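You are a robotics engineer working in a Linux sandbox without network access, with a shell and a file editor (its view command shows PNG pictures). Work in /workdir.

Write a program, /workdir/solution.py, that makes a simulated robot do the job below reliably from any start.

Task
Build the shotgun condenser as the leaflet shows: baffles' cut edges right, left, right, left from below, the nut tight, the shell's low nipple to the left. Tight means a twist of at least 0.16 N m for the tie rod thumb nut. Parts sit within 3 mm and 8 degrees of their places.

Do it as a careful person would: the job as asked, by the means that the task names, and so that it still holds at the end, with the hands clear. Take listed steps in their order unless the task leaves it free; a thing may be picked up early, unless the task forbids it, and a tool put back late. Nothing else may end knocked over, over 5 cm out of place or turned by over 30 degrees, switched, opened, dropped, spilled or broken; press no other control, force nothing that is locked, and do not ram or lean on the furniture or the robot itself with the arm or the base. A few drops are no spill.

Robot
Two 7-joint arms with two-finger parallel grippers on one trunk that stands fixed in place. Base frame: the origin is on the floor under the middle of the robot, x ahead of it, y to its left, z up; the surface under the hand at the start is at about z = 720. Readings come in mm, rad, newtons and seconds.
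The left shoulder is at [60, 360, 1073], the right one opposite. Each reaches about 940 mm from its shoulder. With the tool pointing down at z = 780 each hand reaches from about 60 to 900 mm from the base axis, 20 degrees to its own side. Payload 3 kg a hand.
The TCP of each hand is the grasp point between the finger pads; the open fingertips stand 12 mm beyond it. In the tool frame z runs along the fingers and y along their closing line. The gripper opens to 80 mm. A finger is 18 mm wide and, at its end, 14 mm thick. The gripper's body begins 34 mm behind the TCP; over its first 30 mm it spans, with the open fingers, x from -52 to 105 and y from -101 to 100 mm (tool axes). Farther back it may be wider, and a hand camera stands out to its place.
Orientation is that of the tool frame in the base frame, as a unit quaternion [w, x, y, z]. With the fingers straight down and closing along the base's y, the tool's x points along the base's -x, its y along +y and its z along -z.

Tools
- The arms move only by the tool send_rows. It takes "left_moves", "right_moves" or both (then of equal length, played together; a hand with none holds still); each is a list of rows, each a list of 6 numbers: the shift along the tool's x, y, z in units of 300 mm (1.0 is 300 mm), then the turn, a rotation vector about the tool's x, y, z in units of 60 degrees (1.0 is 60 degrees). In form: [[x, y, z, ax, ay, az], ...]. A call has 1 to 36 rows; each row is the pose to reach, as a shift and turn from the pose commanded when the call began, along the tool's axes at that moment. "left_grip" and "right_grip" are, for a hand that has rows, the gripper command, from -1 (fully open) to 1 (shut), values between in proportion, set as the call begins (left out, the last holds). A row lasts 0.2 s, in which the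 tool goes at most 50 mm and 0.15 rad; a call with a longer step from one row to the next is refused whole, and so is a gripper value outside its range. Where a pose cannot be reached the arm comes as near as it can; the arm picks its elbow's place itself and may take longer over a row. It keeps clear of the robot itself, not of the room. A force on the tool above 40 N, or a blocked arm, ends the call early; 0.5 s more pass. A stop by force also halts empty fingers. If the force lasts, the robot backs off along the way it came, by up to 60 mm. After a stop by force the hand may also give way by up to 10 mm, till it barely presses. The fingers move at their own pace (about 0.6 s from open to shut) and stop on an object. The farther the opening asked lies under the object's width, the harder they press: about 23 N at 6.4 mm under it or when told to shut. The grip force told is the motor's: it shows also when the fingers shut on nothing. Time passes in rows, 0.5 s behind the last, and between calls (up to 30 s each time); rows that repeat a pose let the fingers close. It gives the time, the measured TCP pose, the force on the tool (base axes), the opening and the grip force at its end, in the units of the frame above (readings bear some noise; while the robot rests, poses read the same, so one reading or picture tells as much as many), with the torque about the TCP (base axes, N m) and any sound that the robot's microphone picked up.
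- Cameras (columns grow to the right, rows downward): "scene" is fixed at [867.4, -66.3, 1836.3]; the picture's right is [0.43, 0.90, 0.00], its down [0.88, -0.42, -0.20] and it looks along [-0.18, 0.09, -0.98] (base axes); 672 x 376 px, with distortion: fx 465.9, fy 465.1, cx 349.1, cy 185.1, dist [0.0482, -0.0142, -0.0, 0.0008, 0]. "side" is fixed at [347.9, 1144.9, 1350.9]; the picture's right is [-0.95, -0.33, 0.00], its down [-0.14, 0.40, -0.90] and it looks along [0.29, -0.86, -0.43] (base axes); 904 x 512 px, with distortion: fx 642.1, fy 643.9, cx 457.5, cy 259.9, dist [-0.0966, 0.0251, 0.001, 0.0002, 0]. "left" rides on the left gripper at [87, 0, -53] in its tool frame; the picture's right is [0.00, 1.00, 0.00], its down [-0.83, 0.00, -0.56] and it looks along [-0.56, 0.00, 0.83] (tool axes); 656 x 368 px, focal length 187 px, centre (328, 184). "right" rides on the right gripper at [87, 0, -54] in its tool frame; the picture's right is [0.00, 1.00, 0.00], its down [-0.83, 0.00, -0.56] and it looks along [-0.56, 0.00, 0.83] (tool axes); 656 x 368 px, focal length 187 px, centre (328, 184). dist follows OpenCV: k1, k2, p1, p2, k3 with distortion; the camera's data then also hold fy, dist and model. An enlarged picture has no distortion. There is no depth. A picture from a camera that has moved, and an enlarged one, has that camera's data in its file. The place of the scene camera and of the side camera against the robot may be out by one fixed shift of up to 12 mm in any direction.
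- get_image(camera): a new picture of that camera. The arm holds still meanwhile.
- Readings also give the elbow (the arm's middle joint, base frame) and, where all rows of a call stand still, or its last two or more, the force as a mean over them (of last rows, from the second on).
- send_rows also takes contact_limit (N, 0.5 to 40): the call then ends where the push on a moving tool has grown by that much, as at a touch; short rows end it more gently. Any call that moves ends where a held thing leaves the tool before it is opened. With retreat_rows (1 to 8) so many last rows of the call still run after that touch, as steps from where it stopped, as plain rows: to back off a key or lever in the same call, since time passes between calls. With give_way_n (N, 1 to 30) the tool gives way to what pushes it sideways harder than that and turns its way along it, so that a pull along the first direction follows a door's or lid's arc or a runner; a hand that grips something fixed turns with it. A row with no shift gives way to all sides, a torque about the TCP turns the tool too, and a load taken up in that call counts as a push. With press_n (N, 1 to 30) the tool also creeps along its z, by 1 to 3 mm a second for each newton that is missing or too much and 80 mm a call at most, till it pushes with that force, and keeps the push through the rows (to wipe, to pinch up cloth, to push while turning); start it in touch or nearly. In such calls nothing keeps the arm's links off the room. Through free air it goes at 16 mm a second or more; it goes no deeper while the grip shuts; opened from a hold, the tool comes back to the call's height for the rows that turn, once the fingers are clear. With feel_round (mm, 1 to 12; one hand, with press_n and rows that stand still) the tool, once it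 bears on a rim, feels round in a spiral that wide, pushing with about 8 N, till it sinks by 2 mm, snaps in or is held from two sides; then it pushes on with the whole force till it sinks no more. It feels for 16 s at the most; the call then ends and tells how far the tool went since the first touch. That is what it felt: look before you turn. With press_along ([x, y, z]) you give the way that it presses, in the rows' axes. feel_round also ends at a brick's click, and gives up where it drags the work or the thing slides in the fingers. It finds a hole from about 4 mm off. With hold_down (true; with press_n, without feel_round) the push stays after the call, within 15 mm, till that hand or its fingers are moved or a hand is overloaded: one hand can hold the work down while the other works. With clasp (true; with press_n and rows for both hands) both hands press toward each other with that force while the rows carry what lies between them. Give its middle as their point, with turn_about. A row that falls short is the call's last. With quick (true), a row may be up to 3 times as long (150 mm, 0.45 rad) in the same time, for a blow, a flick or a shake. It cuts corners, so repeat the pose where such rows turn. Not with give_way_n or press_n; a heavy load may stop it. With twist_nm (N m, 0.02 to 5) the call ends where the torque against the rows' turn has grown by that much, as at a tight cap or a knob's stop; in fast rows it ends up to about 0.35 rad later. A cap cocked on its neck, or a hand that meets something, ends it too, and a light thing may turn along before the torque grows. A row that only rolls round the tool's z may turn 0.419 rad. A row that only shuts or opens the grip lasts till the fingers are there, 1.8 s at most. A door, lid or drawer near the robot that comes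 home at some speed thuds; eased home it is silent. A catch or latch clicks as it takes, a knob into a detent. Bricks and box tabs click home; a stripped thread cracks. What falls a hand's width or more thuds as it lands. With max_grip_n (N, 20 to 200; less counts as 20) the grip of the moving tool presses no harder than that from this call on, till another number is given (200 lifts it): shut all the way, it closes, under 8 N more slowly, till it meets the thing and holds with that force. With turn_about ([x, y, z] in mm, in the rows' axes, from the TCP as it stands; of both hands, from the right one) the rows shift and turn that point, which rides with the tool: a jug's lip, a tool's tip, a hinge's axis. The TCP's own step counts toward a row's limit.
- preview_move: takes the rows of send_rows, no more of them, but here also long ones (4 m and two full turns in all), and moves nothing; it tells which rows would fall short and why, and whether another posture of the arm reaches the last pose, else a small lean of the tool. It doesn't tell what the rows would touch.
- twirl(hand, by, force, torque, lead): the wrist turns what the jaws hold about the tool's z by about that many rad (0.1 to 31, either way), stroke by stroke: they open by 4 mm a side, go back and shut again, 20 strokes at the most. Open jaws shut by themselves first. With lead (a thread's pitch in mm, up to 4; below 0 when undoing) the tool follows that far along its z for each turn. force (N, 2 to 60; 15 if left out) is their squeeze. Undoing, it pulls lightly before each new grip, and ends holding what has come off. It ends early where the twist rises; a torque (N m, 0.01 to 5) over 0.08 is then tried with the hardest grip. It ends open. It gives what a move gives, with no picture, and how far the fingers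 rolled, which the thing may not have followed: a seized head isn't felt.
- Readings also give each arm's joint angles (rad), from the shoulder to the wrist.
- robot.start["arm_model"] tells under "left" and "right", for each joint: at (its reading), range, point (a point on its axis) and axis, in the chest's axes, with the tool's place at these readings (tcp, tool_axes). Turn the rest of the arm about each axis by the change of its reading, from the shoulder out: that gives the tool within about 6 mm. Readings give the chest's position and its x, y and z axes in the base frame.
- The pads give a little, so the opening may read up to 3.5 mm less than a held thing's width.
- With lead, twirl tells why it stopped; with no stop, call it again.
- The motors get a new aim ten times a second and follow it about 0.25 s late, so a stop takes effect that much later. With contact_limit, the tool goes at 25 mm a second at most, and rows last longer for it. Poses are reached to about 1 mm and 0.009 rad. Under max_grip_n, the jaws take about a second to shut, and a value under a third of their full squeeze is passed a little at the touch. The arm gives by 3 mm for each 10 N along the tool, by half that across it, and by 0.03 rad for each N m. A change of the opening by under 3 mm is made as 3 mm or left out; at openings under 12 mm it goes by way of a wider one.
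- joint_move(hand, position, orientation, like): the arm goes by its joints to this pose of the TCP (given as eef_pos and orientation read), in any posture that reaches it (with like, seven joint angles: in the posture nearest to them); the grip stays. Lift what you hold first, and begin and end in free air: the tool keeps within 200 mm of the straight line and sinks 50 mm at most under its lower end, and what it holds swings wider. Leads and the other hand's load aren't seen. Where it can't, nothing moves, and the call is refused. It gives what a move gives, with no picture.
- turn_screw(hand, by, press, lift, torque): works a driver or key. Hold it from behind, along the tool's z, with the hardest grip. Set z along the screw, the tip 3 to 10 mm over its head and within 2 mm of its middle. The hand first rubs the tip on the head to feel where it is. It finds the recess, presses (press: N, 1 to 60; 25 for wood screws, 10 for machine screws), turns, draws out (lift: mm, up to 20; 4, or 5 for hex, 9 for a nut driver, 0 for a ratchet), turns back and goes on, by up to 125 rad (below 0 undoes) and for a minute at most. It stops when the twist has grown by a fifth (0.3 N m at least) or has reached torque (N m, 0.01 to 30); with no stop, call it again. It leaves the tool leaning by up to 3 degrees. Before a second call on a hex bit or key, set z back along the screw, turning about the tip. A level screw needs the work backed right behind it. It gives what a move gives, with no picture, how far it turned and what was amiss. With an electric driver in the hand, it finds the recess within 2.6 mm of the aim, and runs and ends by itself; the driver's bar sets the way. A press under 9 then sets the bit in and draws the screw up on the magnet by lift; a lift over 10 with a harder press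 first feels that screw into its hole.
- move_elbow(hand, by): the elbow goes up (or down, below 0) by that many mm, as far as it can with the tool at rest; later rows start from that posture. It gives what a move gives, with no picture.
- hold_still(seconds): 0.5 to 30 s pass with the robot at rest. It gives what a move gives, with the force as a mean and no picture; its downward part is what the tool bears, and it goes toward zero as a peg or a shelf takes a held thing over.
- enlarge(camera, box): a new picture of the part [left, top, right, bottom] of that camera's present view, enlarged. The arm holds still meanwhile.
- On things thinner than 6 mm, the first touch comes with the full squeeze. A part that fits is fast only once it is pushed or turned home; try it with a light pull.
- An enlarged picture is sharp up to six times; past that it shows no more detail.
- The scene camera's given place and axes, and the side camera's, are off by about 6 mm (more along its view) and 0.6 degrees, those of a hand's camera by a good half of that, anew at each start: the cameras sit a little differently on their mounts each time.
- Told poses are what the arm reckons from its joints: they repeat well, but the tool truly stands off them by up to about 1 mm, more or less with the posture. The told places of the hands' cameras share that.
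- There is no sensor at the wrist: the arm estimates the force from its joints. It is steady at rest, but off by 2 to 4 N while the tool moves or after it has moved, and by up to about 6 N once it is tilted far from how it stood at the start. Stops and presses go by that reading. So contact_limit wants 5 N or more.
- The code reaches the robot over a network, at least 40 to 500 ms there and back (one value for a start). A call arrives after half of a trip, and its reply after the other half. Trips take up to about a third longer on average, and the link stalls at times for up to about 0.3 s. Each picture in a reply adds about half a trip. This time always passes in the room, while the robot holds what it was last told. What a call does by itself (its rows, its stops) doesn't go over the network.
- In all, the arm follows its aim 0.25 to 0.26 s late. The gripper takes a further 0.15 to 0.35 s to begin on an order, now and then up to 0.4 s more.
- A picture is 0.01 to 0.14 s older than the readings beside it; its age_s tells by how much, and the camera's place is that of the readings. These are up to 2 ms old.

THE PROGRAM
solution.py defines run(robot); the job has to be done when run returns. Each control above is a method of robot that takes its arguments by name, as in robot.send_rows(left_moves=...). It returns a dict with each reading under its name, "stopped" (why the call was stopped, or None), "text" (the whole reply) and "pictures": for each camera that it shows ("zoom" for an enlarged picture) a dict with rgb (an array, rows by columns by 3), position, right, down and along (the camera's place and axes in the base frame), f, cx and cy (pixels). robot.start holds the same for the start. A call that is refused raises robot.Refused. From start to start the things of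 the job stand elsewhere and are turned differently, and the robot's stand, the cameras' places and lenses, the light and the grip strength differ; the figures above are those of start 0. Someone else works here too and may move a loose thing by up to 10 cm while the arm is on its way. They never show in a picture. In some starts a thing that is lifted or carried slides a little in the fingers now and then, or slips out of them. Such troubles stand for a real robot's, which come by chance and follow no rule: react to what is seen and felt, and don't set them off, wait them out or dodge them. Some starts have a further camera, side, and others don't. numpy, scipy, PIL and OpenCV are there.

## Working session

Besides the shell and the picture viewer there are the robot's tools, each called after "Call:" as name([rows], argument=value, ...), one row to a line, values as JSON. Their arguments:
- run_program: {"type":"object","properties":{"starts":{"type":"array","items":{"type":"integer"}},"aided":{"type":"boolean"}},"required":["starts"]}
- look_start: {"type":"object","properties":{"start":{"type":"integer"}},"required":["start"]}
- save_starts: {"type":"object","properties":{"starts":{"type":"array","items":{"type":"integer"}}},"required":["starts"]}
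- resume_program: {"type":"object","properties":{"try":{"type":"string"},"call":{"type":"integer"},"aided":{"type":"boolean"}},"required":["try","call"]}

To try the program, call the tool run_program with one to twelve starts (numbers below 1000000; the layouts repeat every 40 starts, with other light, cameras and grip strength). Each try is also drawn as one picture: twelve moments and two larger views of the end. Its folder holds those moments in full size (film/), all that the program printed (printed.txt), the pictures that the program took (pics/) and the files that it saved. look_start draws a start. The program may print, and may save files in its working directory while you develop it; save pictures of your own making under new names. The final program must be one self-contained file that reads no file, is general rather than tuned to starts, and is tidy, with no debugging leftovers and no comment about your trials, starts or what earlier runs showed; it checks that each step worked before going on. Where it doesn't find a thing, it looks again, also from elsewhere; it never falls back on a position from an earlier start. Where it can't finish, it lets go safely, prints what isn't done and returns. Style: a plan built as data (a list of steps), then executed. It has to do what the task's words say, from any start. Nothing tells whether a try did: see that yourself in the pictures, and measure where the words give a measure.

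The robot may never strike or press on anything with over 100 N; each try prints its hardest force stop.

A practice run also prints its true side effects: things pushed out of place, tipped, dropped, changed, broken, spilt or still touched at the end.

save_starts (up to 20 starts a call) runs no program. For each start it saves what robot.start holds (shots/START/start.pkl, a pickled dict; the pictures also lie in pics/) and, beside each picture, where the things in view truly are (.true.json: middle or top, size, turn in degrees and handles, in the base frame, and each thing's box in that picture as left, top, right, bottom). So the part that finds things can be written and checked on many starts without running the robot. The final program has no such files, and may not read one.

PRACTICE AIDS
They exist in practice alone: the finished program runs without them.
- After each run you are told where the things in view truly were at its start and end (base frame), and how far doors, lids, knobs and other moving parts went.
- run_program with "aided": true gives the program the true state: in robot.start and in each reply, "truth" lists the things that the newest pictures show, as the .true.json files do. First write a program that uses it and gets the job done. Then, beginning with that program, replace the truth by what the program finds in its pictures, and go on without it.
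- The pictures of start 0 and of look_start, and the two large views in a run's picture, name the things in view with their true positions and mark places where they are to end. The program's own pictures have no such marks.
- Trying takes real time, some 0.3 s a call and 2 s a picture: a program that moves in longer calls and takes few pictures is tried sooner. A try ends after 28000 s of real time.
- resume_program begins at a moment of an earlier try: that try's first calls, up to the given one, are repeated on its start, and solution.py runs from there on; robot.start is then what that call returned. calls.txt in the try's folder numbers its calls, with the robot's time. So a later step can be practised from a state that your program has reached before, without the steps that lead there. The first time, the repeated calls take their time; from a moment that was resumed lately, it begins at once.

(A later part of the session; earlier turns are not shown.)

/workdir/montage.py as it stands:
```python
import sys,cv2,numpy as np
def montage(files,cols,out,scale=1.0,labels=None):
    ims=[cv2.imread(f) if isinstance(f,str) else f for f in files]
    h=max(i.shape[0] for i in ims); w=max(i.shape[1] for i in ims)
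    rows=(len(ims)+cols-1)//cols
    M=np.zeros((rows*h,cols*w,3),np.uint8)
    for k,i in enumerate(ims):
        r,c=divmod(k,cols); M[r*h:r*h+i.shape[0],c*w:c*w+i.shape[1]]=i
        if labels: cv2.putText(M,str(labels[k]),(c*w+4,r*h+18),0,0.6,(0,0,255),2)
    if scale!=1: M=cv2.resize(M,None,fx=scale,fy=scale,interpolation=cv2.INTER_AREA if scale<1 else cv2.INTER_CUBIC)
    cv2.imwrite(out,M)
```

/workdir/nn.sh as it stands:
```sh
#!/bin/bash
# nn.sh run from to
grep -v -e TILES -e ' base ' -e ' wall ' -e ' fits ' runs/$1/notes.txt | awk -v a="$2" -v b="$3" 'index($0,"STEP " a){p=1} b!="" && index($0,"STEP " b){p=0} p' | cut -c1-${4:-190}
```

```bash
cd /workdir && cat src/70_work.py src/dev_log.py build.py
```

```text
# ---------------------------------------------------------------- taking parts and putting them on

LOOK_HEIGHT, HOVER, OVERTRAVEL, TOUCH, PUSH = 45.0, 7.0, 2.5, 8.0, 12.0
SEAT_TOLERANCE = (2.2, 5.0)
COLLAR = Shape.circle(42, 20, 12)[0]
FREE_PLACES = [(-125, y) for y in (-120, 120, 0, -230, 230)] + [(30, -140), (45, 135)]
UPRIGHT_STANDS, LYING_STANDS = ([Stand(shift(*place), lying) for place in FREE_PLACES] for lying in (False, True))


def destinations(seat):
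    """Where a part may be put, the best first."""
    return ([[seat]] if seat else []) + [UPRIGHT_STANDS, LYING_STANDS]


class Work(Bench):
    """The handling of single parts."""

    def choose(self, parts, seat, side):
        """The handiest of the parts and the way to carry it: to its seat, or else to where it can be taken better."""
        for targets in destinations(seat) + [[]]:
            least, best = np.inf, None
            for hand, extra in ((self.hands[side], 0), (self.hands[OTHER_SIDE[side]], 45)):
                chooser = Chooser(hand, parts[0], targets, self.room(), self.top)
                for part in parts:
                    if targets is LYING_STANDS and part.tilt < 45:
                        continue
                    others = with_parts(Shape(), [other for other in self.loose if other is not part])
                    bonus = 15 * (others.solids.distance(part.cloud) < 25)
                    way = chooser.carry if targets else chooser.grab
                    cost, carry = way(part, self.room(part).joined(self.snags), least - extra + bonus)
                    if carry:
                        least, best = cost + extra - bonus, (part, replace(carry, seat=seat))
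            if best:
                note_choice(least, *best)  #dev
                return best
        return parts[0], None

    def dislodge(self, part):
        """Looks again at a part that offers no hold; if it lies as it was thought to, pushes it into the open."""
        self.use("left" if part.middle[1] > 0 else "right")
        before, snags, self.snags = part.middle, self.snags, Shape()
        if not self.examine(part):
            self.forget(part)
            raise Mishap(f"the {part.kind.name} is no longer where it was")
        if snags.solids.members or np.linalg.norm(part.middle - before) > 4:
            return
        choosers = [Chooser(hand, part, [], Shape(), self.top) for hand in self.hands.values()]
        push = min((chooser.shove(part, self.room(part)) for chooser in choosers), key=lambda option: option[0])[1]
        if push is None:
            raise Mishap(f"no hold on the {part.kind.name} is to be had")
        hand, first, way = push
        self.use(hand.side)
        note("SHOVE", show(part.pose), tool_angles(first), first[:3, 3], way)  #dev
        self.travel(raised(first, LOOK_HEIGHT), 0)
        if hand.move(raised(first, 8), first, feel=TOUCH):
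            raise Mishap("the fingers met something on their way down")
        self.loose.remove(part)
        hand.move(shift(*way + SHOVE_GAP * unit(way)) @ first, feel=PUSH)
        self.lost_at[part.kind] = part.middle + (hand.pose - first)[:3, 3]
        hand.move(shift(*-5 * unit(way)) @ hand.pose)
        self.rise()

    def take(self, parts, seat, side):
        """Picks up one of the parts after a last look at it, or first what lies on them."""
        free = [part for part in parts if not any(part.bears(other) for other in self.loose)]
        if not free:
            note("UNCOVER")  #dev
            return self.take([next(other for other in self.loose if parts[0].bears(other))], None, side)
        on_rod = [part for part in free if np.hypot(*part.middle[:2]) < 20]
        part, carry = self.choose(on_rod or free, seat, side)
        for looks in range(4):
            if carry is None:
                return self.dislodge(part)
            self.use(carry.hand.side)
            self.travel(raised(carry.pick, LOOK_HEIGHT), carry.opening)
            before = part.pose
            if not on_rod and not self.confirm(part):
                self.forget(part)
                raise Mishap(f"the {part.kind.name} is no longer where it was")
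            if np.less(apart(before, part.pose), (2 + looks, 3 + 2 * looks)).all():
                carry.part.pose = part.pose @ inverse(before) @ carry.part.pose
                return self.close_on(part, carry)
            part, carry = self.choose([part], seat, side)
            if carry and carry.hand is self.hand and self.is_close(raised(carry.pick, LOOK_HEIGHT)):
                return self.close_on(part, carry)
        raise Mishap(f"the pictures of the {part.kind.name} do not agree")

    def close_on(self, part, carry):
        """Goes down around the part and shuts the fingers; for a thin part, the tips feel for the ground."""
        hand, pick = self.hand, carry.pick
        thin = part.kind is BAFFLE and GROUND.solids.distance(apply(pick, finger_shape(round(carry.opening)).cloud)) < 2
        heights = (LOOK_HEIGHT - 5, 4, 3, 2, 1, 0, -1, -2, -3, -4) if thin else (LOOK_HEIGHT - 5, 4, 0)
        touched = hand.move(*[raised(pick, h) for h in heights], opening=carry.opening, feel=TOUCH)
        if thin and touched: note("floor", (hand.pose - pick)[2, 3], hand.reply[hand.side + "_force"])  #dev
        if touched and (hand.pose - pick)[2, 3] > (1.8 if thin else 3):
            self.snags = self.snags.joined(snag_shape(carry.opening), hand.pose)
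            raise Mishap("the fingers met something on their way down")
        hand.grip(0)
        note("gap", hand.gap, hand.reply[hand.side + "_finger_force"])  #dev
        if hand.gap < 1.5:
            hand.grip(carry.opening)
            self.forget(part)
            raise Mishap("the fingers closed on nothing")
        if not -3.6 < hand.gap - part.kind.width < 1.5:
            carry.drop = None
        self.loose.remove(part)
        self.carry, self.snags = carry, Shape()

    def observe(self):
        """Sees the held part, and over a seat the base with it; corrects the hold and gives the base's pose."""
        carry, target = self.carry, self.carry.drop.target
        for margin in (5, 40):
            points = around(self.held.cloud, margin)
            view = self.look(np.concatenate([points, COLLAR]) if target.final else points, tiles=3)
            score, seen = in_fingers(view, self.held, self.hand.pose)
            LOG[-1]["extra"].update(held=(seen.kind.name, seen.pose), prior=self.held.pose)  #dev
            if score > 0.42:
                break
        else:
            raise Mishap("the part is not to be seen in the fingers")
        carry.hold = inverse(seen.pose) @ self.hand.pose
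        if not target.final:
            return np.eye(4)
        base = self.base_pose(view, seen)
        if target.over_tubes and seen.pose[2, 3] > TUBE_TOP_Z + 5:
            view.blockers = seen.kind.shape.solids.at(seen.pose) + self.hand.fingers
            score, angle = bundle_twist(view, base)
            note("twist", score, angle)  #dev
            if score > 0.35:
                carry.twist = angle if abs(angle) > 2.5 else 0.0
        return base

    def base_pose(self, view, part):
        """Where the base stands against the hand in this posture."""
        blockers = view.blockers
        view.blockers = with_parts(Shape(), self.loose + self.built + [part]).solids + self.hand.fingers
        pose = refine([view], BASE, np.eye(4), (0.7, 0.7, 0.5, 0.07, 0.07, 0.15), shift(z=PLUG_Z), 2.0)
        note("base", quality([view], BASE, pose), (apply(pose, 140 * Z) - 140 * Z), rotation_of(pose))  #dev
        LOG[-1]["extra"]["assembly"] = pose  #dev
        view.blockers = blockers
        return pose

    def replan(self):
        """Chooses anew how to let go, if the part has moved in the fingers or the arm has fallen short."""
        carry, drop = self.carry, self.carry.drop
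        allowed = 3 * drop.target.play, 4 + drop.target.play
        if np.less(apart(drop.hold, carry.hold), allowed).all() and self.hand.reaches(drop.tool):
            return False
        for targets in destinations(carry.seat):
            carry.drop = Chooser(self.hand, self.held, targets, self.room(), self.top).drop(carry.hold)[1]
            if carry.drop:
                note("replan", tool_angles(carry.drop.tool), show(carry.drop.pose), carry.drop.target.final)  #dev
                return True
        raise Mishap("the part cannot be put down well as it is held")

    def align(self):
        """Brings the held part squarely over its place; gives the tool's pose for letting go."""
        carry = self.carry
        self.replan()
        self.convey(carry.drop.pose @ carry.hold)
        for _ in range(10):
            base = self.observe()
            if self.replan():
                self.convey(carry.drop.tool)
                continue
            drop, held, play = carry.drop, self.held, carry.drop.target.play
            goal = base @ turn(Z, carry.twist * drop.target.over_tubes) @ drop.pose
            hover = raised(goal, drop.run + HOVER)
            offset = (held.pose - hover)[:3, 3]
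            note("miss", offset, rotation_of(held.pose @ inverse(hover)))  #dev
            if np.hypot(*offset[:2]) < 1.5 * play and -3 < offset[2] < 10 and apart(held.pose, hover)[1] < 1.5 * play:
                return goal @ carry.hold
            self.hand.move(raised(hover @ carry.hold, max(offset[2], 6)), hover @ carry.hold, step=30)
        raise Mishap("the part does not keep still over its place")

    def still_held(self):
        """Whether a picture bears out that the part has not moved in the fingers."""
        held = self.held
        view, shape = self.look(around(held.cloud, 5), tiles=2), held.kind.body
        score = quality([view], shape, refine([view], shape, held.pose, FIRM_HOLD, self.hand.pose))
        note("still held", score)  #dev
        return score > 0.33

    def lower(self):
        """Lowers the held part onto its place, and sees that it has got there."""
        hand, carry, release = self.hand, self.carry, self.align()
        drop, target = carry.drop, carry.drop.target
        depth = OVERTRAVEL * drop.on_touch
        heights = [*np.arange(drop.run + HOVER - 2, -depth, -2.0), -depth]
        hand.move(*[raised(release, h) for h in heights], step=5, feel=PUSH)
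        note("lowered", hand.pose[2, 3] - release[2, 3], hand.reply[hand.side + "_force"])  #dev
        caught = (hand.pose - release)[2, 3] > 2.5
        if caught and target.final:
            hand.feel_in()
        if carry.twist and target.over_tubes and (hand.pose - release)[2, 3] < 2.5:
            hand.move(*[turn(Z, -carry.twist * share) @ hand.pose for share in (0.25, 0.5, 0.75, 1)])
        if not caught and (target.over_tubes or self.still_held()):
            return
        pose = inverse(self.observe()) @ self.held.pose
        offset, lean = (pose - drop.pose)[:3, 3], angle_between(pose[:3, 2], drop.pose[:3, 2])
        note("before release", offset, rotation_of(pose @ inverse(drop.pose)))  #dev
        if np.hypot(*offset[:2]) > 2.5 * target.play or offset[2] > 3 * target.play or lean > 7:
            raise Mishap("the part has not gone on")

    def let_go(self):
        """Opens the fingers and rises."""
        hand, drop, kind = self.hand, self.carry.drop, self.carry.part.kind
        hand.grip(kind.width + RELEASE_GAP)
        self.carry = None
        if drop.target.final:
            self.released = Part(kind, drop.rest)
        else:
            self.loose.append(Part(kind, drop.rest))
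        self.rise()

    def rise(self):
        self.hand.move(*[raised(self.hand.pose, h) for h in (3, 8, 16, 25)])

    def seen_on_rod(self, part, highest):
        """Where between its seat and the given height the part is seen, as (quality, pose)."""
        shape, way = part.kind.shape, highest - part.pose[2, 3]
        points = np.concatenate([around(part.cloud, 5), around(part.cloud + way * Z, 5), COLLAR])
        view = self.look(points, part, tiles=3)
        base = self.base_pose(view, part)
        poses = [base @ raised(part.pose, h) for h in np.arange(-3, way + 3)]
        best = search([view], shape, poses, np.zeros((1, 3)), 0.6, most_points=999)[0][1]
        best, spread = spun(view, Part(part.kind, best), 20).pose, (0.4, 0.4, 1.5, 1.5, 1.5, 3)
        fits = [refine([view], shape, pose, spread, reach=1.5) for pose in (base @ part.pose, best)]
        scores = [quality([view], shape, fit) for fit in fits]
        note("seat", *[f"{s:.2f}{show(inverse(base @ part.pose) @ f)}" for s, f in zip(scores, fits)])  #dev
        k = int(scores[1] > scores[0] + 0.15)
        LOG[-1]["extra"].update(held=(part.kind.name, fits[k]), prior=base @ part.pose)  #dev
        return scores[k], inverse(base) @ fits[k]

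    def inspect(self, part, highest):
        """The best sight of a part that should be on its seat, from more sides if need be, as (quality, pose)."""
        above = self.overhead(shift(z=ROD_TIP_Z) @ tool_turn(90 * round(tool_angles(self.hand.pose)[0] / 90), 8))
        others = [turn(Z, swing) @ above for swing in (90, -90, 180, 0)]
        sights = [self.seen_on_rod(part, highest)]
        for pose in [pose for pose in others if self.hand.reaches(pose)][:2]:
            if sights[-1][0] > 0.45 and np.less(apart(sights[-1][1], part.pose), SEAT_TOLERANCE).all():
                return sights[-1]
            self.travel(pose)
            sights.append(self.seen_on_rod(part, highest))
        return max(sights, key=lambda sight: sight[0])

    def check_seat(self, seat):
        """Tells whether the part that was let go has come to its seat; if not, it is loose again."""
        part = self.released
        score, pose = self.inspect(part, max(seat.releases))
        self.released = None
        amiss = np.greater([(pose - part.pose)[2, 3], apart(pose, part.pose)[1]], SEAT_TOLERANCE).any()
        if score < 0.3:
            self.lost_at[part.kind] = part.middle
            raise Mishap(f"the {part.kind.name} is not on its seat")
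        if amiss and score > 0.45 and pose[2, 3] + part.kind.grips[0] > ROD_TIP_Z - 36:
            self.loose.append(Part(part.kind, pose))
            raise Mishap(f"the {part.kind.name} does not sit right")
        if amiss: note("SEAT DOUBT")  #dev
        self.built.append(part)
        return True

    def set_aside(self):
        """Puts the held part down by feel on a free place of the mat, however it hangs in the fingers."""
        hand, room, held = self.hand, self.room(), self.held
        outline = hand_shape(round(hand.gap + 12)).joined(held.kind.shape, inverse(self.carry.hold))

        def down_at(place, swing):
            tool = shift(*place) @ turn(Z, swing) @ shift(*-held.middle) @ hand.pose
            return resting(outline, tool)

        def merit(tool):
            reached = hand.reaches(tool) and hand.reaches(self.overhead(tool))
            return 100 * reached + min(room.clearance(outline, raised(tool, 12)), 11) - turning(hand, tool) / 10

        tool = max([down_at(place, swing) for place in FREE_PLACES for swing in range(0, 360, 45)], key=merit)
        self.travel(raised(tool, 60))
        hand.move(raised(tool, 12), *[raised(tool, h) for h in range(10, -20, -2)], feel=TOUCH)
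        part = self.held
        hand.grip(hand.gap + 12)
        self.carry = None
        self.loose.append(part)
        self.rise()
        if not self.examine(part):
            self.forget(part)

    def recover(self):
        """Takes the hand up out of trouble, and notes a part that has got away."""
        hand, carry = self.hand, self.carry
        if carry:
            hand.grip(0)
            carry.mishaps += 1
            if hand.gap < 1.5:
                if carry.drop and carry.drop.target.final and np.hypot(*self.held.middle[:2]) < 25:
                    self.released = Part(carry.part.kind, carry.drop.rest)
                else:
                    self.lost_at[carry.part.kind] = self.held.middle
                self.carry = None
            elif carry.mishaps > 2 or abs(hand.gap - carry.part.kind.width) > 4:
                carry.drop = None
        tangled = hand.shortfalls > 1
        try:
            hand.move(*self.ascent(raised(self.overhead(hand.pose), 60 * tangled)))
        finally:
            if tangled:
                hand.unwind()
import pickle, time, re
SEEN = set()
np.set_printoptions(precision=2, suppress=True, linewidth=170)
LOG = []; NOTES = open("notes.txt", "w"); TAG = [""]; CLOCK = [0.0]; CALLS = [0]
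def note(*a):
    print("%6.1f c%d p%d" % (CLOCK[0], CALLS[0], len(LOG) - 1), *[round(float(x), 2) if isinstance(x, (float, np.floating)) else '[' + ' '.join('%.2f' % y for y in x) + ']' if isinstance(x, np.ndarray) else x for x in a], file=NOTES, flush=True)
def show(p): return '[' + ' '.join('%.1f' % x for x in np.r_[p[:3, 3], rotation_of(p)]) + ']'
_look = Hand.look
def _logged(self, points, blockers, *a, **k):
    v = _look(self, points, blockers, *a, **k)
    LOG.append(dict(tag=TAG[0], side=self.side, station=self.station, mount=self.mount, pose=self.pose, gap=self.gap, blockers=v.blockers.members, extra={}, count=len(self.tiles)))
    if len(self.tiles) > 1 and apart(told_pose(self.tiles[0]), told_pose(self.tiles[-1]))[0] > 0.45: note('TILES', self.tiles[0]['cy'] - self.tiles[1]['cy'], apart(told_pose(self.tiles[0]), told_pose(self.tiles[-1])))
    pickle.dump(LOG, open("log.pkl", "wb"))
    return v
Hand.look = _logged
class Spy:
    def __init__(s, r): s.r = r; s.start = r.start; s.Refused = r.Refused
    def __getattr__(s, n):
        f = getattr(s.r, n)
        def g(**k):
            r = f(**k); CALLS[0] += 1; CLOCK[0] = r.get("clock") or CLOCK[0]
            odd = [l for l in told(r) if re.sub(r"[-\d.]+", "", l)[:40] not in SEEN or "thud" in l]
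            SEEN.update(re.sub(r"[-\d.]+", "", l)[:40] for l in odd)
            if odd: note("TOLD", n, [l[:150] for l in odd])
            if r.get("stopped"): note("STOP", n, r["stopped"][:70])
            return r
        return g

STATES = {}
T0 = time.time()
def save_state(job):
    note("wall", time.time() - T0, "cpu", time.process_time())
    STATES[CALLS[0]] = dict(step=job.to_do[0].name, side=job.hand and job.hand.side, loose=[(p.kind.name, p.pose) for p in job.loose], built=[(p.kind.name, p.pose) for p in job.built],
        hands={k: dict(station=h.station, mount=h.mount, calibrated=h.calibrated, camera_in_tool=h.camera_in_tool) for k, h in job.hands.items()})
    pickle.dump(STATES, open("states.pkl", "wb")); pickle.dump(LOG, open("log.pkl", "wb"))

def told(r): return [l for l in r["text"].splitlines() if not l.startswith(("left", "right", "chest", "clock", "stops so far"))]
def note_choice(cost, part, c):
    d = c.drop
    note("choose", cost, c.hand.side, show(part.pose), "pick", tool_angles(c.pick).round(), "hold", c.hold[:3, 3].round(1), round(tool_angles(c.hold)[1]), "open", c.opening,
         *(("drop", tool_angles(d.tool).round(), d.pose[:3, 3].round(1), "seat" if d.target.final else "lying" if d.target.lying else "upright", round(angle_between(d.pose[:3, 2], Z))) if d else ("GRAB",)))
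import random
RNG = random.Random(1); DEV = dict(inject=False, high=False, unwind=False)
def prepare(job):
    key = [round(x) for x in job.robot.start["left_eef_pos"] + job.robot.start["right_eef_pos"]] if isinstance(job.robot.start["left_eef_pos"], list) else [round(x) for x in np.r_[job.robot.start["left_eef_pos"], job.robot.start["right_eef_pos"]]]
    for name in DEV: DEV[name] = any(np.abs(np.subtract(k, key)).max() <= 1 for k in KEYS.get(name, []))
    RNG.seed(sum(key) + KEYS.get("seed", 0)); note("DEV", DEV)
    if DEV["unwind"]:
        hand = job.hands["left"]; hand.move(hand.pose @ turn(Z, -100) @ turn(Y, 30)); hand.unwind()
DROPPED = set()
def inject(job, step):
    if not job.carry or not job.carry.drop: return
    if DEV["inject"] and step.name not in DROPPED and RNG.random() < (0.25 if step.kind in (SPACER, BAFFLE) else 0.45):
        DROPPED.add(step.name); job.hand.drop_row = RNG.randint(4, 20); return
    if not DEV["high"] or step.name in DROPPED or RNG.random() > (0.22 if step.kind in (TUBE, SPACER, BAFFLE) else 0.4): return
    DROPPED.add(step.name); hand = job.hand
    h, a, r = RNG.uniform(60, 180), RNG.uniform(0, 360), RNG.uniform(0, 30)
    start = hand.pose; end = shift(*apply(turn(Z, a), (r, 0, h))) @ start
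    hand.move(*[raised(start, k) for k in (2, 5, 10, 18, 30, 55)], hand.within_reach(end))
    note("INJECT", step.name, h, job.held.middle)
    hand.grip(min(80, hand.gap + 4))
    raise Mishap("injected drop")
_move = Hand.move
def _dropping(self, *poses, step=45.0, **k):
    row, self.drop_row = getattr(self, "drop_row", None), None
    if row is None: return _move(self, *poses, step=step, **k)
    steps = self.path([self.pose, *poses], step); row = min(row, len(steps) - 2)
    _move(self, *steps[:row - 2], step=step)
    _move(self, *steps[row - 2: row + 2], step=step, opening=self.gap + 5)
    note("INJECT row", row, "of", len(steps))
    raise Mishap("injected drop")
Hand.move = _dropping
_recover = Work.recover
def _noted(self):
    if self.carry: note("AT", self.held.middle.round(), "low", round(self.held.cloud[:, 2].min()))
    _recover(self)
Work.recover = _noted
import sys,glob,re,pickle
parts=sorted(glob.glob('src/[0-9]*.py'))
text='\n'.join(open(p).read().rstrip('\n')+'\n\n' for p in parts).rstrip('\n')+'\n'
if sys.argv[1:]==['final']:
    text=''.join(l for l in text.splitlines(True) if not l.rstrip().endswith('#dev'))
else:
    keys={}
    for a in sys.argv[1:]:
        if a.startswith('seed='): keys['seed']=int(a[5:])
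        elif '=' in a:
            n,v=a.split('='); keys[n]=[]
            for s in v.split(','):
                st=pickle.load(open(f'shots/{s}/start.pkl','rb')); keys[n].append([round(float(x)) for x in list(st['left_eef_pos'])+list(st['right_eef_pos'])])
    text+=f'\nKEYS = {keys!r}\n'
    for n in ['dev_log']+[a for a in sys.argv[1:] if '=' not in a]: text+='\n'+open(f'src/{n}.py').read()
open('solution.py','w').write(text); compile(text,'solution.py','exec'); print(len(text.splitlines()),'lines')
```

```bash
cd /workdir && ./nn.sh 015_start4 "spacer 5" "" 230 | head -40; echo ......; ./nn.sh 015_start4 "look over the left" "tube 1" 230 | head -40
```

```text
 483.5 c331 p123 STEP spacer 5
 483.5 c331 p123 choose 13.31 left [89.2 157.9 7.0 -27.3 87.0 27.3] pick [-30.00 -0.00 -0.00] hold [-6.00 -0.00 7.50] 90 open 31.69 GRAB
 492.1 c333 p124 confirm spacer 0.01 [89.2 157.9 7.0 -27.3 87.0 27.3] -> [77.0 172.4 23.0 -19.4 88.5 19.4]
 492.1 c333 p124 MISHAP the spacer is no longer where it was
 496.1 c337 p126 leads spacer [0] [(0.57, [3, 136, 20]), (0.54, [4, 212, 24]), (0.54, [4, 212, 24]), (0.54, [4, 289, 20]), (0.52, [79, 179, 24]), (0.5, [80, 237, 24]), (0.42, [207, 276, -4]), (0.4, [-22, 27, 24])]
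 496.1 c338 p127 confirm spacer 0.46 [3.1 136.4 12.0 -0.0 0.0 -0.0] -> [9.0 130.8 23.0 -85.1 57.5 85.1]
 496.1 c339 p128 confirm spacer 0.38 [3.7 212.2 16.0 0.0 0.0 -0.0] -> [3.8 213.4 12.0 0.0 -0.0 -0.0]
 496.1 c340 p129 confirm spacer 0.39 [3.7 212.2 16.0 0.0 0.0 -0.0] -> [3.8 213.3 12.0 0.0 -0.0 -0.0]
 496.1 c341 p130 confirm spacer 0.38 [3.7 288.9 12.0 -0.0 0.0 0.0] -> [4.0 289.5 12.0 -0.0 0.0 0.0]
 496.1 c342 p131 confirm spacer 0.28 [78.8 178.6 16.0 0.0 0.0 0.0] -> [79.5 178.6 16.0 -0.0 0.0 0.0]
 496.1 c343 p132 confirm spacer 0.39 [80.4 236.7 16.0 0.0 0.0 0.0] -> [81.6 238.4 12.0 0.0 0.0 -0.0]
 496.1 c344 p133 confirm spacer 0.44 [207.3 276.5 -12.0 0.0 0.0 -0.0] -> [213.6 280.9 -4.7 -125.8 27.9 101.5]
 496.1 c345 p134 confirm spacer 0.35 [-22.3 27.2 16.0 0.0 0.0 0.0] -> [-22.5 27.0 16.0 -0.0 -0.0 0.0]
 496.1 c345 p134 leads spacer [90] [(0.71, [34, 10, 23]), (0.71, [-29, 15, 23]), (0.69, [-27, 19, 23]), (0.69, [-27, 19, 23]), (0.62, [33, 12, 23]), (0.59, [4, 136, 19]), (0.53, [203, 294, -5]), (0.5, [202, 293, -5])]
 496.1 c346 p135 confirm spacer 0.7 [26.8 8.1 23.0 -11.8 89.4 11.8] -> [28.4 4.0 23.0 -6.8 89.8 6.8]
 496.1 c347 p136 confirm spacer 0.76 [-22.5 11.6 23.0 -113.6 25.0 113.6] -> [-21.9 12.3 23.0 -115.0 22.8 115.0]
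 496.1 c348 p137 confirm spacer 0.71 [-20.7 15.3 23.0 -112.5 26.6 112.5] -> [-22.5 10.4 23.0 -115.4 22.1 115.4]
 496.1 c349 p138 confirm spacer 0.73 [-20.5 15.6 23.0 -111.8 27.5 111.8] -> [-22.3 11.2 23.0 -115.1 22.7 115.1]
 496.1 c350 p139 confirm spacer 0.64 [26.2 10.1 23.0 -13.3 89.3 13.3] -> [28.7 1.9 23.0 -6.1 89.8 6.1]
 496.1 c351 p140 confirm spacer 0.45 [6.4 129.3 19.0 -83.6 58.8 83.6] -> [6.1 129.5 19.0 -85.8 56.8 85.8]
 496.1 c352 p141 confirm spacer 0.4 [208.7 288.3 -5.0 -100.1 42.7 100.1] -> [213.1 292.7 -5.0 -96.2 46.9 96.2]
 496.1 c353 p142 confirm spacer 0.43 [207.8 287.3 -5.0 -101.4 41.1 101.4] -> [208.6 288.2 -5.0 -101.3 41.2 101.3]
 523.7 c355 p143 confirm spacer 0.4 [-21.9 12.3 23.0 -115.0 22.8 115.0] -> [-23.7 11.7 25.6 -133.9 34.5 90.5]
 527.3 c357 p144 confirm spacer 0.51 [-21.9 12.3 23.0 -115.0 22.8 115.0] -> [-26.1 9.0 24.8 -125.4 19.6 110.9]
 530.7 c359 p145 confirm spacer 0.62 [-22.3 11.2 23.0 -115.1 22.7 115.1] -> [-23.5 12.4 25.1 -128.0 31.8 97.0]
 537.3 c361 p146 confirm spacer 0.72 [-23.5 12.4 25.1 -128.0 31.8 97.0] -> [-23.4 12.2 22.8 -128.4 31.2 97.3]
 537.3 c361 p146 MISHAP no hold on the spacer is to be had
 544.2 c364 p147 confirm spacer 0.42 [-23.4 12.2 22.8 -128.4 31.2 97.3] -> [-25.8 13.0 26.8 -127.4 32.8 96.5]
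 547.9 c366 p148 confirm spacer 0.57 [-23.4 12.2 22.8 -128.4 31.2 97.3] -> [-24.5 11.0 26.8 -129.2 29.9 97.9]
 547.9 c366 p148 MISHAP the spacer is no longer where it was
 551.9 c370 p150 leads spacer [0] [(0.52, [-28, 24, 24]), (0.48, [-6, 130, 24]), (0.46, [-27, -22, 24]), (0.43, [-26, -23, 24])]
 551.9 c371 p151 confirm spacer 0.34 [-27.7 24.0 16.0 -0.0 0.0 -0.0] -> [-27.8 24.4 16.0 -0.0 -0.0 0.0]
 551.9 c372 p152 confirm spacer 0.43 [-5.9 130.4 16.0 -0.0 0.0 -0.0] -> [-4.1 128.8 16.0 0.0 -0.0 -0.0]
 551.9 c373 p153 confirm spacer 0.44 [-27.3 -22.4 16.0 0.0 -0.0 0.0] -> [-27.1 -22.4 16.0 0.0 0.0 0.0]
 551.9 c374 p154 confirm spacer 0.41 [-26.5 -23.2 16.0 0.0 -0.0 0.0] -> [-27.1 -22.3 16.0 0.0 0.0 0.0]
 551.9 c374 p154 leads spacer [90] [(0.77, [-11, 33, 23]), (0.75, [-3, -34, 23]), (0.74, [-11, -32, 23]), (0.74, [-11, -32, 23]), (0.7, [-5, 34, 23]), (0.69, [-5, 34, 23]), (0.69, [-30, -16, 23]), (0.67, [-30, -16, 23])]
 551.9 c375 p155 confirm spacer 0.77 [-8.9 25.8 23.0 -81.1 60.8 81.1] -> [-8.6 26.0 23.0 -80.3 61.4 80.3]
 551.9 c376 p156 confirm spacer 0.72 [-3.0 -41.2 23.5 -71.1 77.1 64.9] -> [-3.8 -40.7 24.8 -69.7 78.0 63.7]
 551.9 c377 p157 confirm spacer 0.77 [-13.4 -38.9 23.0 -56.0 76.8 56.0] -> [-15.6 -37.9 23.0 -54.9 77.3 54.9]
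 551.9 c378 p158 confirm spacer 0.73 [-13.4 -38.9 23.0 -56.0 76.8 56.0] -> [-16.7 -37.5 23.0 -53.6 77.9 53.6]
......
  38.8 c30 p19 STEP look over the left side
  57.2 c39 p23 calibrated left [635.8 -45.0 729.7 0.0 0.2 0.5] [-2.4 3.7 8.1 -0.0 0.5 -0.2] 0.76
  60.0 c41 p24 confirm tube 0.91 [80.0 180.0 0.0 0.0 0.0 0.0] -> [82.0 180.2 0.0 0.0 -0.0 0.0]
  60.0 c42 p25 confirm tube 0.87 [80.0 240.0 0.0 0.0 0.0 0.0] -> [82.6 240.5 0.0 0.0 0.0 0.0]
  60.0 c43 p26 confirm tube 0.9 [80.0 300.0 0.0 0.0 0.0 0.0] -> [82.7 300.7 0.0 0.0 0.0 -0.0]
  60.0 c44 p27 confirm tube 0.87 [80.0 360.0 0.0 0.0 0.0 0.0] -> [82.9 361.1 0.0 0.0 0.0 0.0]
  62.2 c46 p28 confirm baffle 0.97 [0.0 135.0 12.0 0.0 0.0 0.0] -> [2.3 135.7 12.0 -0.0 -0.0 -0.1]
  62.2 c47 p29 confirm baffle 0.98 [0.0 215.0 12.0 0.0 0.0 180.0] -> [2.2 215.7 12.0 -0.0 -0.0 179.9]
  62.2 c48 p30 confirm baffle 0.93 [0.0 295.0 12.0 0.0 0.0 -0.0] -> [2.4 295.8 12.0 0.0 -0.0 0.0]
  62.2 c49 p31 confirm baffle 0.95 [0.0 375.0 12.0 0.0 0.0 180.0] -> [2.4 376.0 12.0 0.0 0.0 -180.0]
  65.3 c54 p35 leads spacer [0] [(0.91, [-37, 177, 8]), (0.91, [-139, 386, 8]), (0.9, [-69, 345, 8]), (0.9, [-69, 345, 8]), (0.87, [-90, -19, 8]), (0.53, [-26, -19, 24]), (0.48, [-25, -19, 24]), (0.47, [23, 29, 24])]
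  65.3 c55 p36 confirm spacer 0.93 [-36.9 177.3 0.0 -0.0 -0.0 -0.0] -> [-36.5 177.7 0.0 0.0 -0.0 0.0]
  65.3 c56 p37 confirm spacer 0.93 [-138.7 385.8 0.0 0.0 0.0 -0.0] -> [-138.6 386.0 0.0 0.0 -0.0 -0.0]
  65.3 c57 p38 confirm spacer 0.92 [-68.6 344.7 0.0 0.0 -0.0 0.0] -> [-68.4 345.0 0.0 0.0 -0.0 -0.0]
  65.3 c58 p39 confirm spacer 0.9 [-90.0 -19.3 0.0 -0.0 0.0 0.0] -> [-89.7 -19.0 0.0 0.0 -0.0 0.0]
  65.3 c59 p40 confirm spacer 0.35 [-25.6 -18.9 16.0 -0.0 0.0 0.0] -> [-25.2 -19.7 16.0 -0.0 0.0 0.0]
  65.3 c60 p41 confirm spacer 0.37 [-25.4 -18.8 16.0 -0.0 0.0 -0.0] -> [-24.8 -19.6 16.0 -0.0 0.0 0.0]
  65.3 c61 p42 confirm spacer 0.32 [23.1 29.3 16.0 -0.0 0.0 0.0] -> [23.2 29.4 16.0 -0.0 0.0 -0.0]
  65.3 c61 p42 leads spacer [90] [(0.75, [-30, -12, 23]), (0.75, [-30, -12, 23]), (0.68, [24, 27, 23]), (0.68, [24, 27, 23]), (0.67, [24, 27, 23]), (0.65, [24, 27, 23]), (0.62, [-27, -15, 23]), (0.58, [30, 20, 23])]
  65.3 c62 p43 confirm spacer 0.7 [-36.9 -14.8 23.0 -20.5 88.3 20.5] -> [-36.4 -14.5 23.0 -22.2 88.0 22.2]
  65.3 c63 p44 confirm spacer 0.72 [-36.9 -14.8 23.0 -20.5 88.3 20.5] -> [-36.5 -14.3 23.0 -21.8 88.1 21.8]
  65.3 c64 p45 confirm spacer 0.57 [18.8 22.4 23.0 -32.4 85.7 32.4] -> [19.1 22.2 23.0 -33.5 85.4 33.5]
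  65.3 c65 p46 confirm spacer 0.54 [18.8 22.4 23.0 -32.4 85.7 32.4] -> [19.1 22.1 23.0 -33.4 85.4 33.4]
  65.3 c66 p47 confirm spacer 0.56 [18.9 22.3 23.0 -32.7 85.6 32.7] -> [19.1 22.4 23.0 -32.4 85.7 32.4]
  65.3 c67 p48 confirm spacer 0.57 [18.9 21.8 23.0 -35.5 84.8 35.5] -> [19.0 22.2 23.0 -33.9 85.3 33.9]
  65.3 c68 p49 confirm spacer 0.7 [-33.1 -19.7 23.0 -28.5 86.7 28.5] -> [-33.6 -18.6 23.0 -27.7 86.9 27.7]
  65.3 c69 p50 confirm spacer 0.54 [23.8 16.0 23.0 -28.5 86.7 28.5] -> [19.2 22.1 23.0 -33.1 85.5 33.1]
  84.0 c71 p51 confirm spacer -0.01 [-36.5 -14.3 23.0 -21.8 88.1 21.8] -> [-36.9 -15.2 23.0 -18.8 88.6 18.8]
  87.5 c73 p52 confirm spacer 0.61 [-36.5 -14.3 23.0 -21.8 88.1 21.8] -> [-37.1 -19.9 23.0 -24.5 87.6 24.5]
  91.0 c75 p53 confirm spacer 0.09 [-33.6 -18.6 23.0 -27.7 86.9 27.7] -> [-32.9 -24.6 23.0 -34.5 85.1 34.5]
  94.6 c77 p54 confirm spacer 0.57 [-33.6 -18.6 23.0 -27.7 86.9 27.7] -> [-37.1 -19.7 23.0 -24.5 87.6 24.5]
  97.9 c79 p55 confirm spacer 0.0 [-36.4 -14.5 23.0 -22.2 88.0 22.2] -> [-35.1 -15.5 23.0 -24.8 87.5 24.8]
 101.5 c81 p56 confirm spacer 0.57 [-36.4 -14.5 23.0 -22.2 88.0 22.2] -> [-37.5 -19.2 23.0 -23.3 87.8 23.3]
 104.8 c86 p60 leads spacer [0] [(0.64, [-34, 178, 8]), (0.64, [-137, 385, 8])]
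 104.8 c86 p60 leads spacer [90] [(0.81, [95, 163, 7]), (0.79, [104, 150, 7]), (0.79, [104, 150, 7]), (0.73, [-30, 5, 23]), (0.65, [-34, 176, 7]), (0.6, [-34, 175, 7]), (0.54, [34, 19, 23]), (0.52, [35, 18, 23])]
 104.8 c87 p61 confirm spacer 0.78 [88.5 158.3 7.0 -27.3 87.0 27.3] -> [89.2 157.9 7.0 -27.3 87.0 27.3]
```

```bash
cd /workdir && cat dev.py t22.py t23.py t25.py; ls runs/015_start4 | head -20; for s in 10 2 7; do echo "== $s"; ./nn.sh 015_start$s "look over the left" "tube 1" 210 | grep -v -e "confirm tube" -e "confirm baffle" | head -14; done
```

```text
import glob,json,pickle,time,sys
import numpy as np, cv2
from montage import montage
exec(''.join(open(p).read()+'\n' for p in sorted(glob.glob('src/[0-9]*.py'))))
np.set_printoptions(precision=2,suppress=True,linewidth=170)
def show(p): return np.r_[p[:3, 3], rotation_of(p)].round(1)
def note(*a): pass
class Run:
    def __init__(s,d):
        s.d=d if d.startswith('runs') else sorted(glob.glob(f'runs/*_start{d}'))[-1]
        s.log=pickle.load(open(s.d+'/log.pkl','rb')); s.files=sorted(glob.glob(s.d+'/pics/*_zoom.png'),key=lambda f:int(f.split('/')[-1].split('_')[0]))
    def span(s,k):
        a=sum(l.get('count',1) for l in s.log[:k]); return s.files[a:a+s.log[k].get('count',1)]
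    def pic(s,k):
        F=s.span(k); p=json.load(open(F[-1][:-3]+'json')); p['cy']=json.load(open(F[0][:-3]+'json'))['cy']; p['rgb']=s.img(k)[:,:,::-1].copy(); return p
    def view(s,k):
        l=s.log[k]; return View(s.pic(k),l['station'],l['mount'],Solids(l['blockers']))
    def img(s,k): return pieced([cv2.imread(f) for f in s.span(k)]).clip(0,255).astype(np.uint8)
def overlay(im,v,shape,pose,col=(255,0,0),k=1):
    for p in v.outline(shape,pose)[1]:
        if abs(p).max()<4000: cv2.circle(im,(int((p[0]+.5)*k*8-4),int((p[1]+.5)*k*8-4)),7,col,-1,cv2.LINE_AA,3)
    return im
"""collect confirm cases from notes -> cases.pkl"""
import re,glob,pickle,numpy as np
out=[]
for d in sorted(glob.glob('runs/014_start*')):
    for l in open(d+'/notes.txt'):
        m=re.match(r'\s*[\d.]+ c\d+ p(\d+) confirm ([a-z ]+) ([-\d.]+) \[(.*?)\] -> \[(.*?)\]',l)
        if m: out.append((d,int(m[1]),m[2],float(m[3]),np.array(m[4].split(),float),np.array(m[5].split(),float)))
pickle.dump(out,open('cases.pkl','wb'))
import collections
for kind in sorted({c[2] for c in out}):
    s=np.array([c[3] for c in out if c[2]==kind]); print(kind,len(s),np.histogram(s,bins=[-1,.3,.4,.5,.55,.62,.7,.75,.8,.9,1.01])[0])
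from dev import *
import random
cases=pickle.load(open('cases.pkl','rb')); KINDS={k.name:k for k in (TUBE,SPACER,BAFFLE,SHEET,NUT,SHELL,CONE)}
def pose_of(v): return shift(*v[:3])@turn(v[3:],1.0)
if __name__=='__main__':
    half=int(sys.argv[1]); runs={}; out=[]; seen=set(); todo=[]
    for c in cases:
        key=(c[0],c[2],tuple((c[4][:3]/4).round()),round(c[3],1))
        if key in seen or c[3]<(0.42 if c[2]=="tube" else 0.3) or c[3]>0.82: continue
        seen.add(key); todo.append(c)
    print(len(todo))
    for d,k,name,score,a,b in todo[half::2]:
        r=runs.setdefault(d,None) or Run(d); runs[d]=r
        t=time.time(); s,p=identified(r.view(k),Part(KINDS[name],pose_of(a)))
        out.append((d,k,name,score,b,s,p.pose,time.time()-t))
    pickle.dump(out,open(f'out{half}.pkl','wb'))
from t23 import *
out=pickle.load(open('out0.pkl','rb'))+pickle.load(open('out1.pkl','rb'))
want=[tuple(a.split(':')) for a in sys.argv[1:]]; ims=[];lab=[]
for s,k in want:
    o=[o for o in out if o[0].endswith('start'+s) and o[1]==int(k)][0]; r=Run(o[0]); v=r.view(o[1]); im=r.img(o[1]).copy()
    overlay(im,v,KINDS[o[2]].body,o[6],(255,0,0)); overlay(im,v,KINDS[o[2]].body,pose_of(o[4]),(0,255,0))
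    ims.append(im); lab.append(f'{s}:{k} {o[2]} {o[3]}->{o[5]:.2f}')
montage(ims,3,'v/a.png',0.75,lab)
calls.txt
film
film.png
log.pkl
notes.txt
pics
printed.txt
solution.py
states.pkl
== 10
  59.7 c34 p22 STEP look over the left side
  80.0 c43 p26 calibrated left [585.0 -93.9 730.8 0.1 0.0 -0.0] [-4.1 2.0 -0.1 0.1 0.0 0.1] 0.81
  89.7 c58 p38 leads spacer [0] [(0.92, [-134, 453, -4]), (0.91, [-91, 410, 8]), (0.89, [-37, 338, 8]), (0.88, [-88, 65, 8]), (0.81, [-97, -24, 8]), (0.62, [-27, -18, 24]), (0.51, [-157, 380, 8]), (0.46, [22, 2
  89.7 c59 p39 confirm spacer 0.96 [-134.0 453.5 -12.0 0.0 0.0 0.0] -> [-133.9 453.7 -12.0 0.0 0.0 -0.0]
  89.7 c60 p40 confirm spacer 0.91 [-91.1 409.7 0.0 0.0 0.0 0.0] -> [-91.0 409.9 0.0 0.0 -0.0 -0.0]
  89.7 c61 p41 confirm spacer 0.91 [-37.1 338.0 0.0 0.0 -0.0 0.0] -> [-37.0 338.2 0.0 0.0 -0.0 -0.0]
  89.7 c62 p42 confirm spacer 0.89 [-87.6 64.7 0.0 -0.0 0.0 -0.0] -> [-87.6 64.9 0.0 -0.0 -0.0 0.0]
  89.7 c63 p43 confirm spacer 0.92 [-97.5 -24.0 0.0 -0.0 0.0 0.0] -> [-97.4 -23.8 0.0 -0.0 -0.0 0.0]
== 2
  38.0 c29 p18 STEP look over the left side
  61.3 c38 p22 calibrated left [585.2 5.4 730.7 0.1 0.1 -0.1] [0.6 2.1 0.2 -0.1 -0.0 -0.3] 0.84
  74.3 c53 p34 leads spacer [0] [(0.95, [-104, 251, 8]), (0.94, [-91, 197, 8]), (0.9, [-10, 177, 8]), (0.9, [-113, 408, 8]), (0.78, [98, 411, 8]), (0.59, [-28, -19, 24]), (0.52, [21, 29, 24]), (0.44, [-157, 381
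  74.3 c54 p35 confirm spacer 0.96 [-104.0 250.7 0.0 -0.0 -0.0 -0.0] -> [-103.8 250.9 0.0 0.0 -0.0 0.0]
  74.3 c55 p36 confirm spacer 0.96 [-91.2 197.0 0.0 -0.0 0.0 0.0] -> [-90.7 197.0 0.0 0.0 0.0 -0.0]
  74.3 c56 p37 confirm spacer 0.95 [-9.8 176.9 0.0 0.0 -0.0 -0.0] -> [-9.7 177.2 0.0 0.0 -0.0 0.0]
  74.3 c57 p38 confirm spacer 0.91 [-113.1 408.4 0.0 0.0 0.0 0.0] -> [-112.9 408.5 0.0 0.0 0.0 0.0]
  74.3 c58 p39 confirm spacer 0.87 [97.9 411.0 0.0 0.0 -0.0 0.0] -> [98.0 411.1 0.0 0.0 -0.0 0.0]
== 7
  75.2 c39 p27 STEP look over the left side
  98.0 c48 p31 calibrated left [634.7 -144.4 731.4 -0.0 0.1 -0.1] [1.2 -0.5 2.5 0.2 -0.1 -0.5] 0.82
 107.2 c63 p43 leads spacer [0] [(0.96, [-81, 214, 14]), (0.95, [-80, 214, 8]), (0.92, [-75, 176, 8]), (0.9, [-91, 439, -4]), (0.89, [-66, 407, 8]), (0.82, [62, 419, 8]), (0.82, [62, 419, 8]), (0.6, [-27, -19, 
 107.2 c64 p44 confirm spacer 0.95 [-81.3 213.6 6.0 -0.0 -0.0 0.0] -> [-80.1 213.8 0.0 -0.0 -0.0 -0.0]
 107.2 c65 p45 confirm spacer 0.91 [-75.3 175.6 0.0 -0.0 -0.0 0.0] -> [-75.0 175.9 0.0 -0.0 -0.0 0.0]
 107.2 c66 p46 confirm spacer 0.94 [-90.7 439.4 -12.0 0.0 0.0 0.0] -> [-90.5 439.5 -12.0 0.0 -0.0 -0.0]
 107.2 c67 p47 confirm spacer 0.93 [-65.7 406.5 0.0 0.0 -0.0 -0.0] -> [-65.5 406.7 0.0 0.0 0.0 0.0]
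 107.2 c68 p48 confirm spacer 0.88 [62.4 418.9 0.0 0.0 -0.0 -0.0] -> [62.5 419.1 0.0 0.0 -0.0 -0.0]
```

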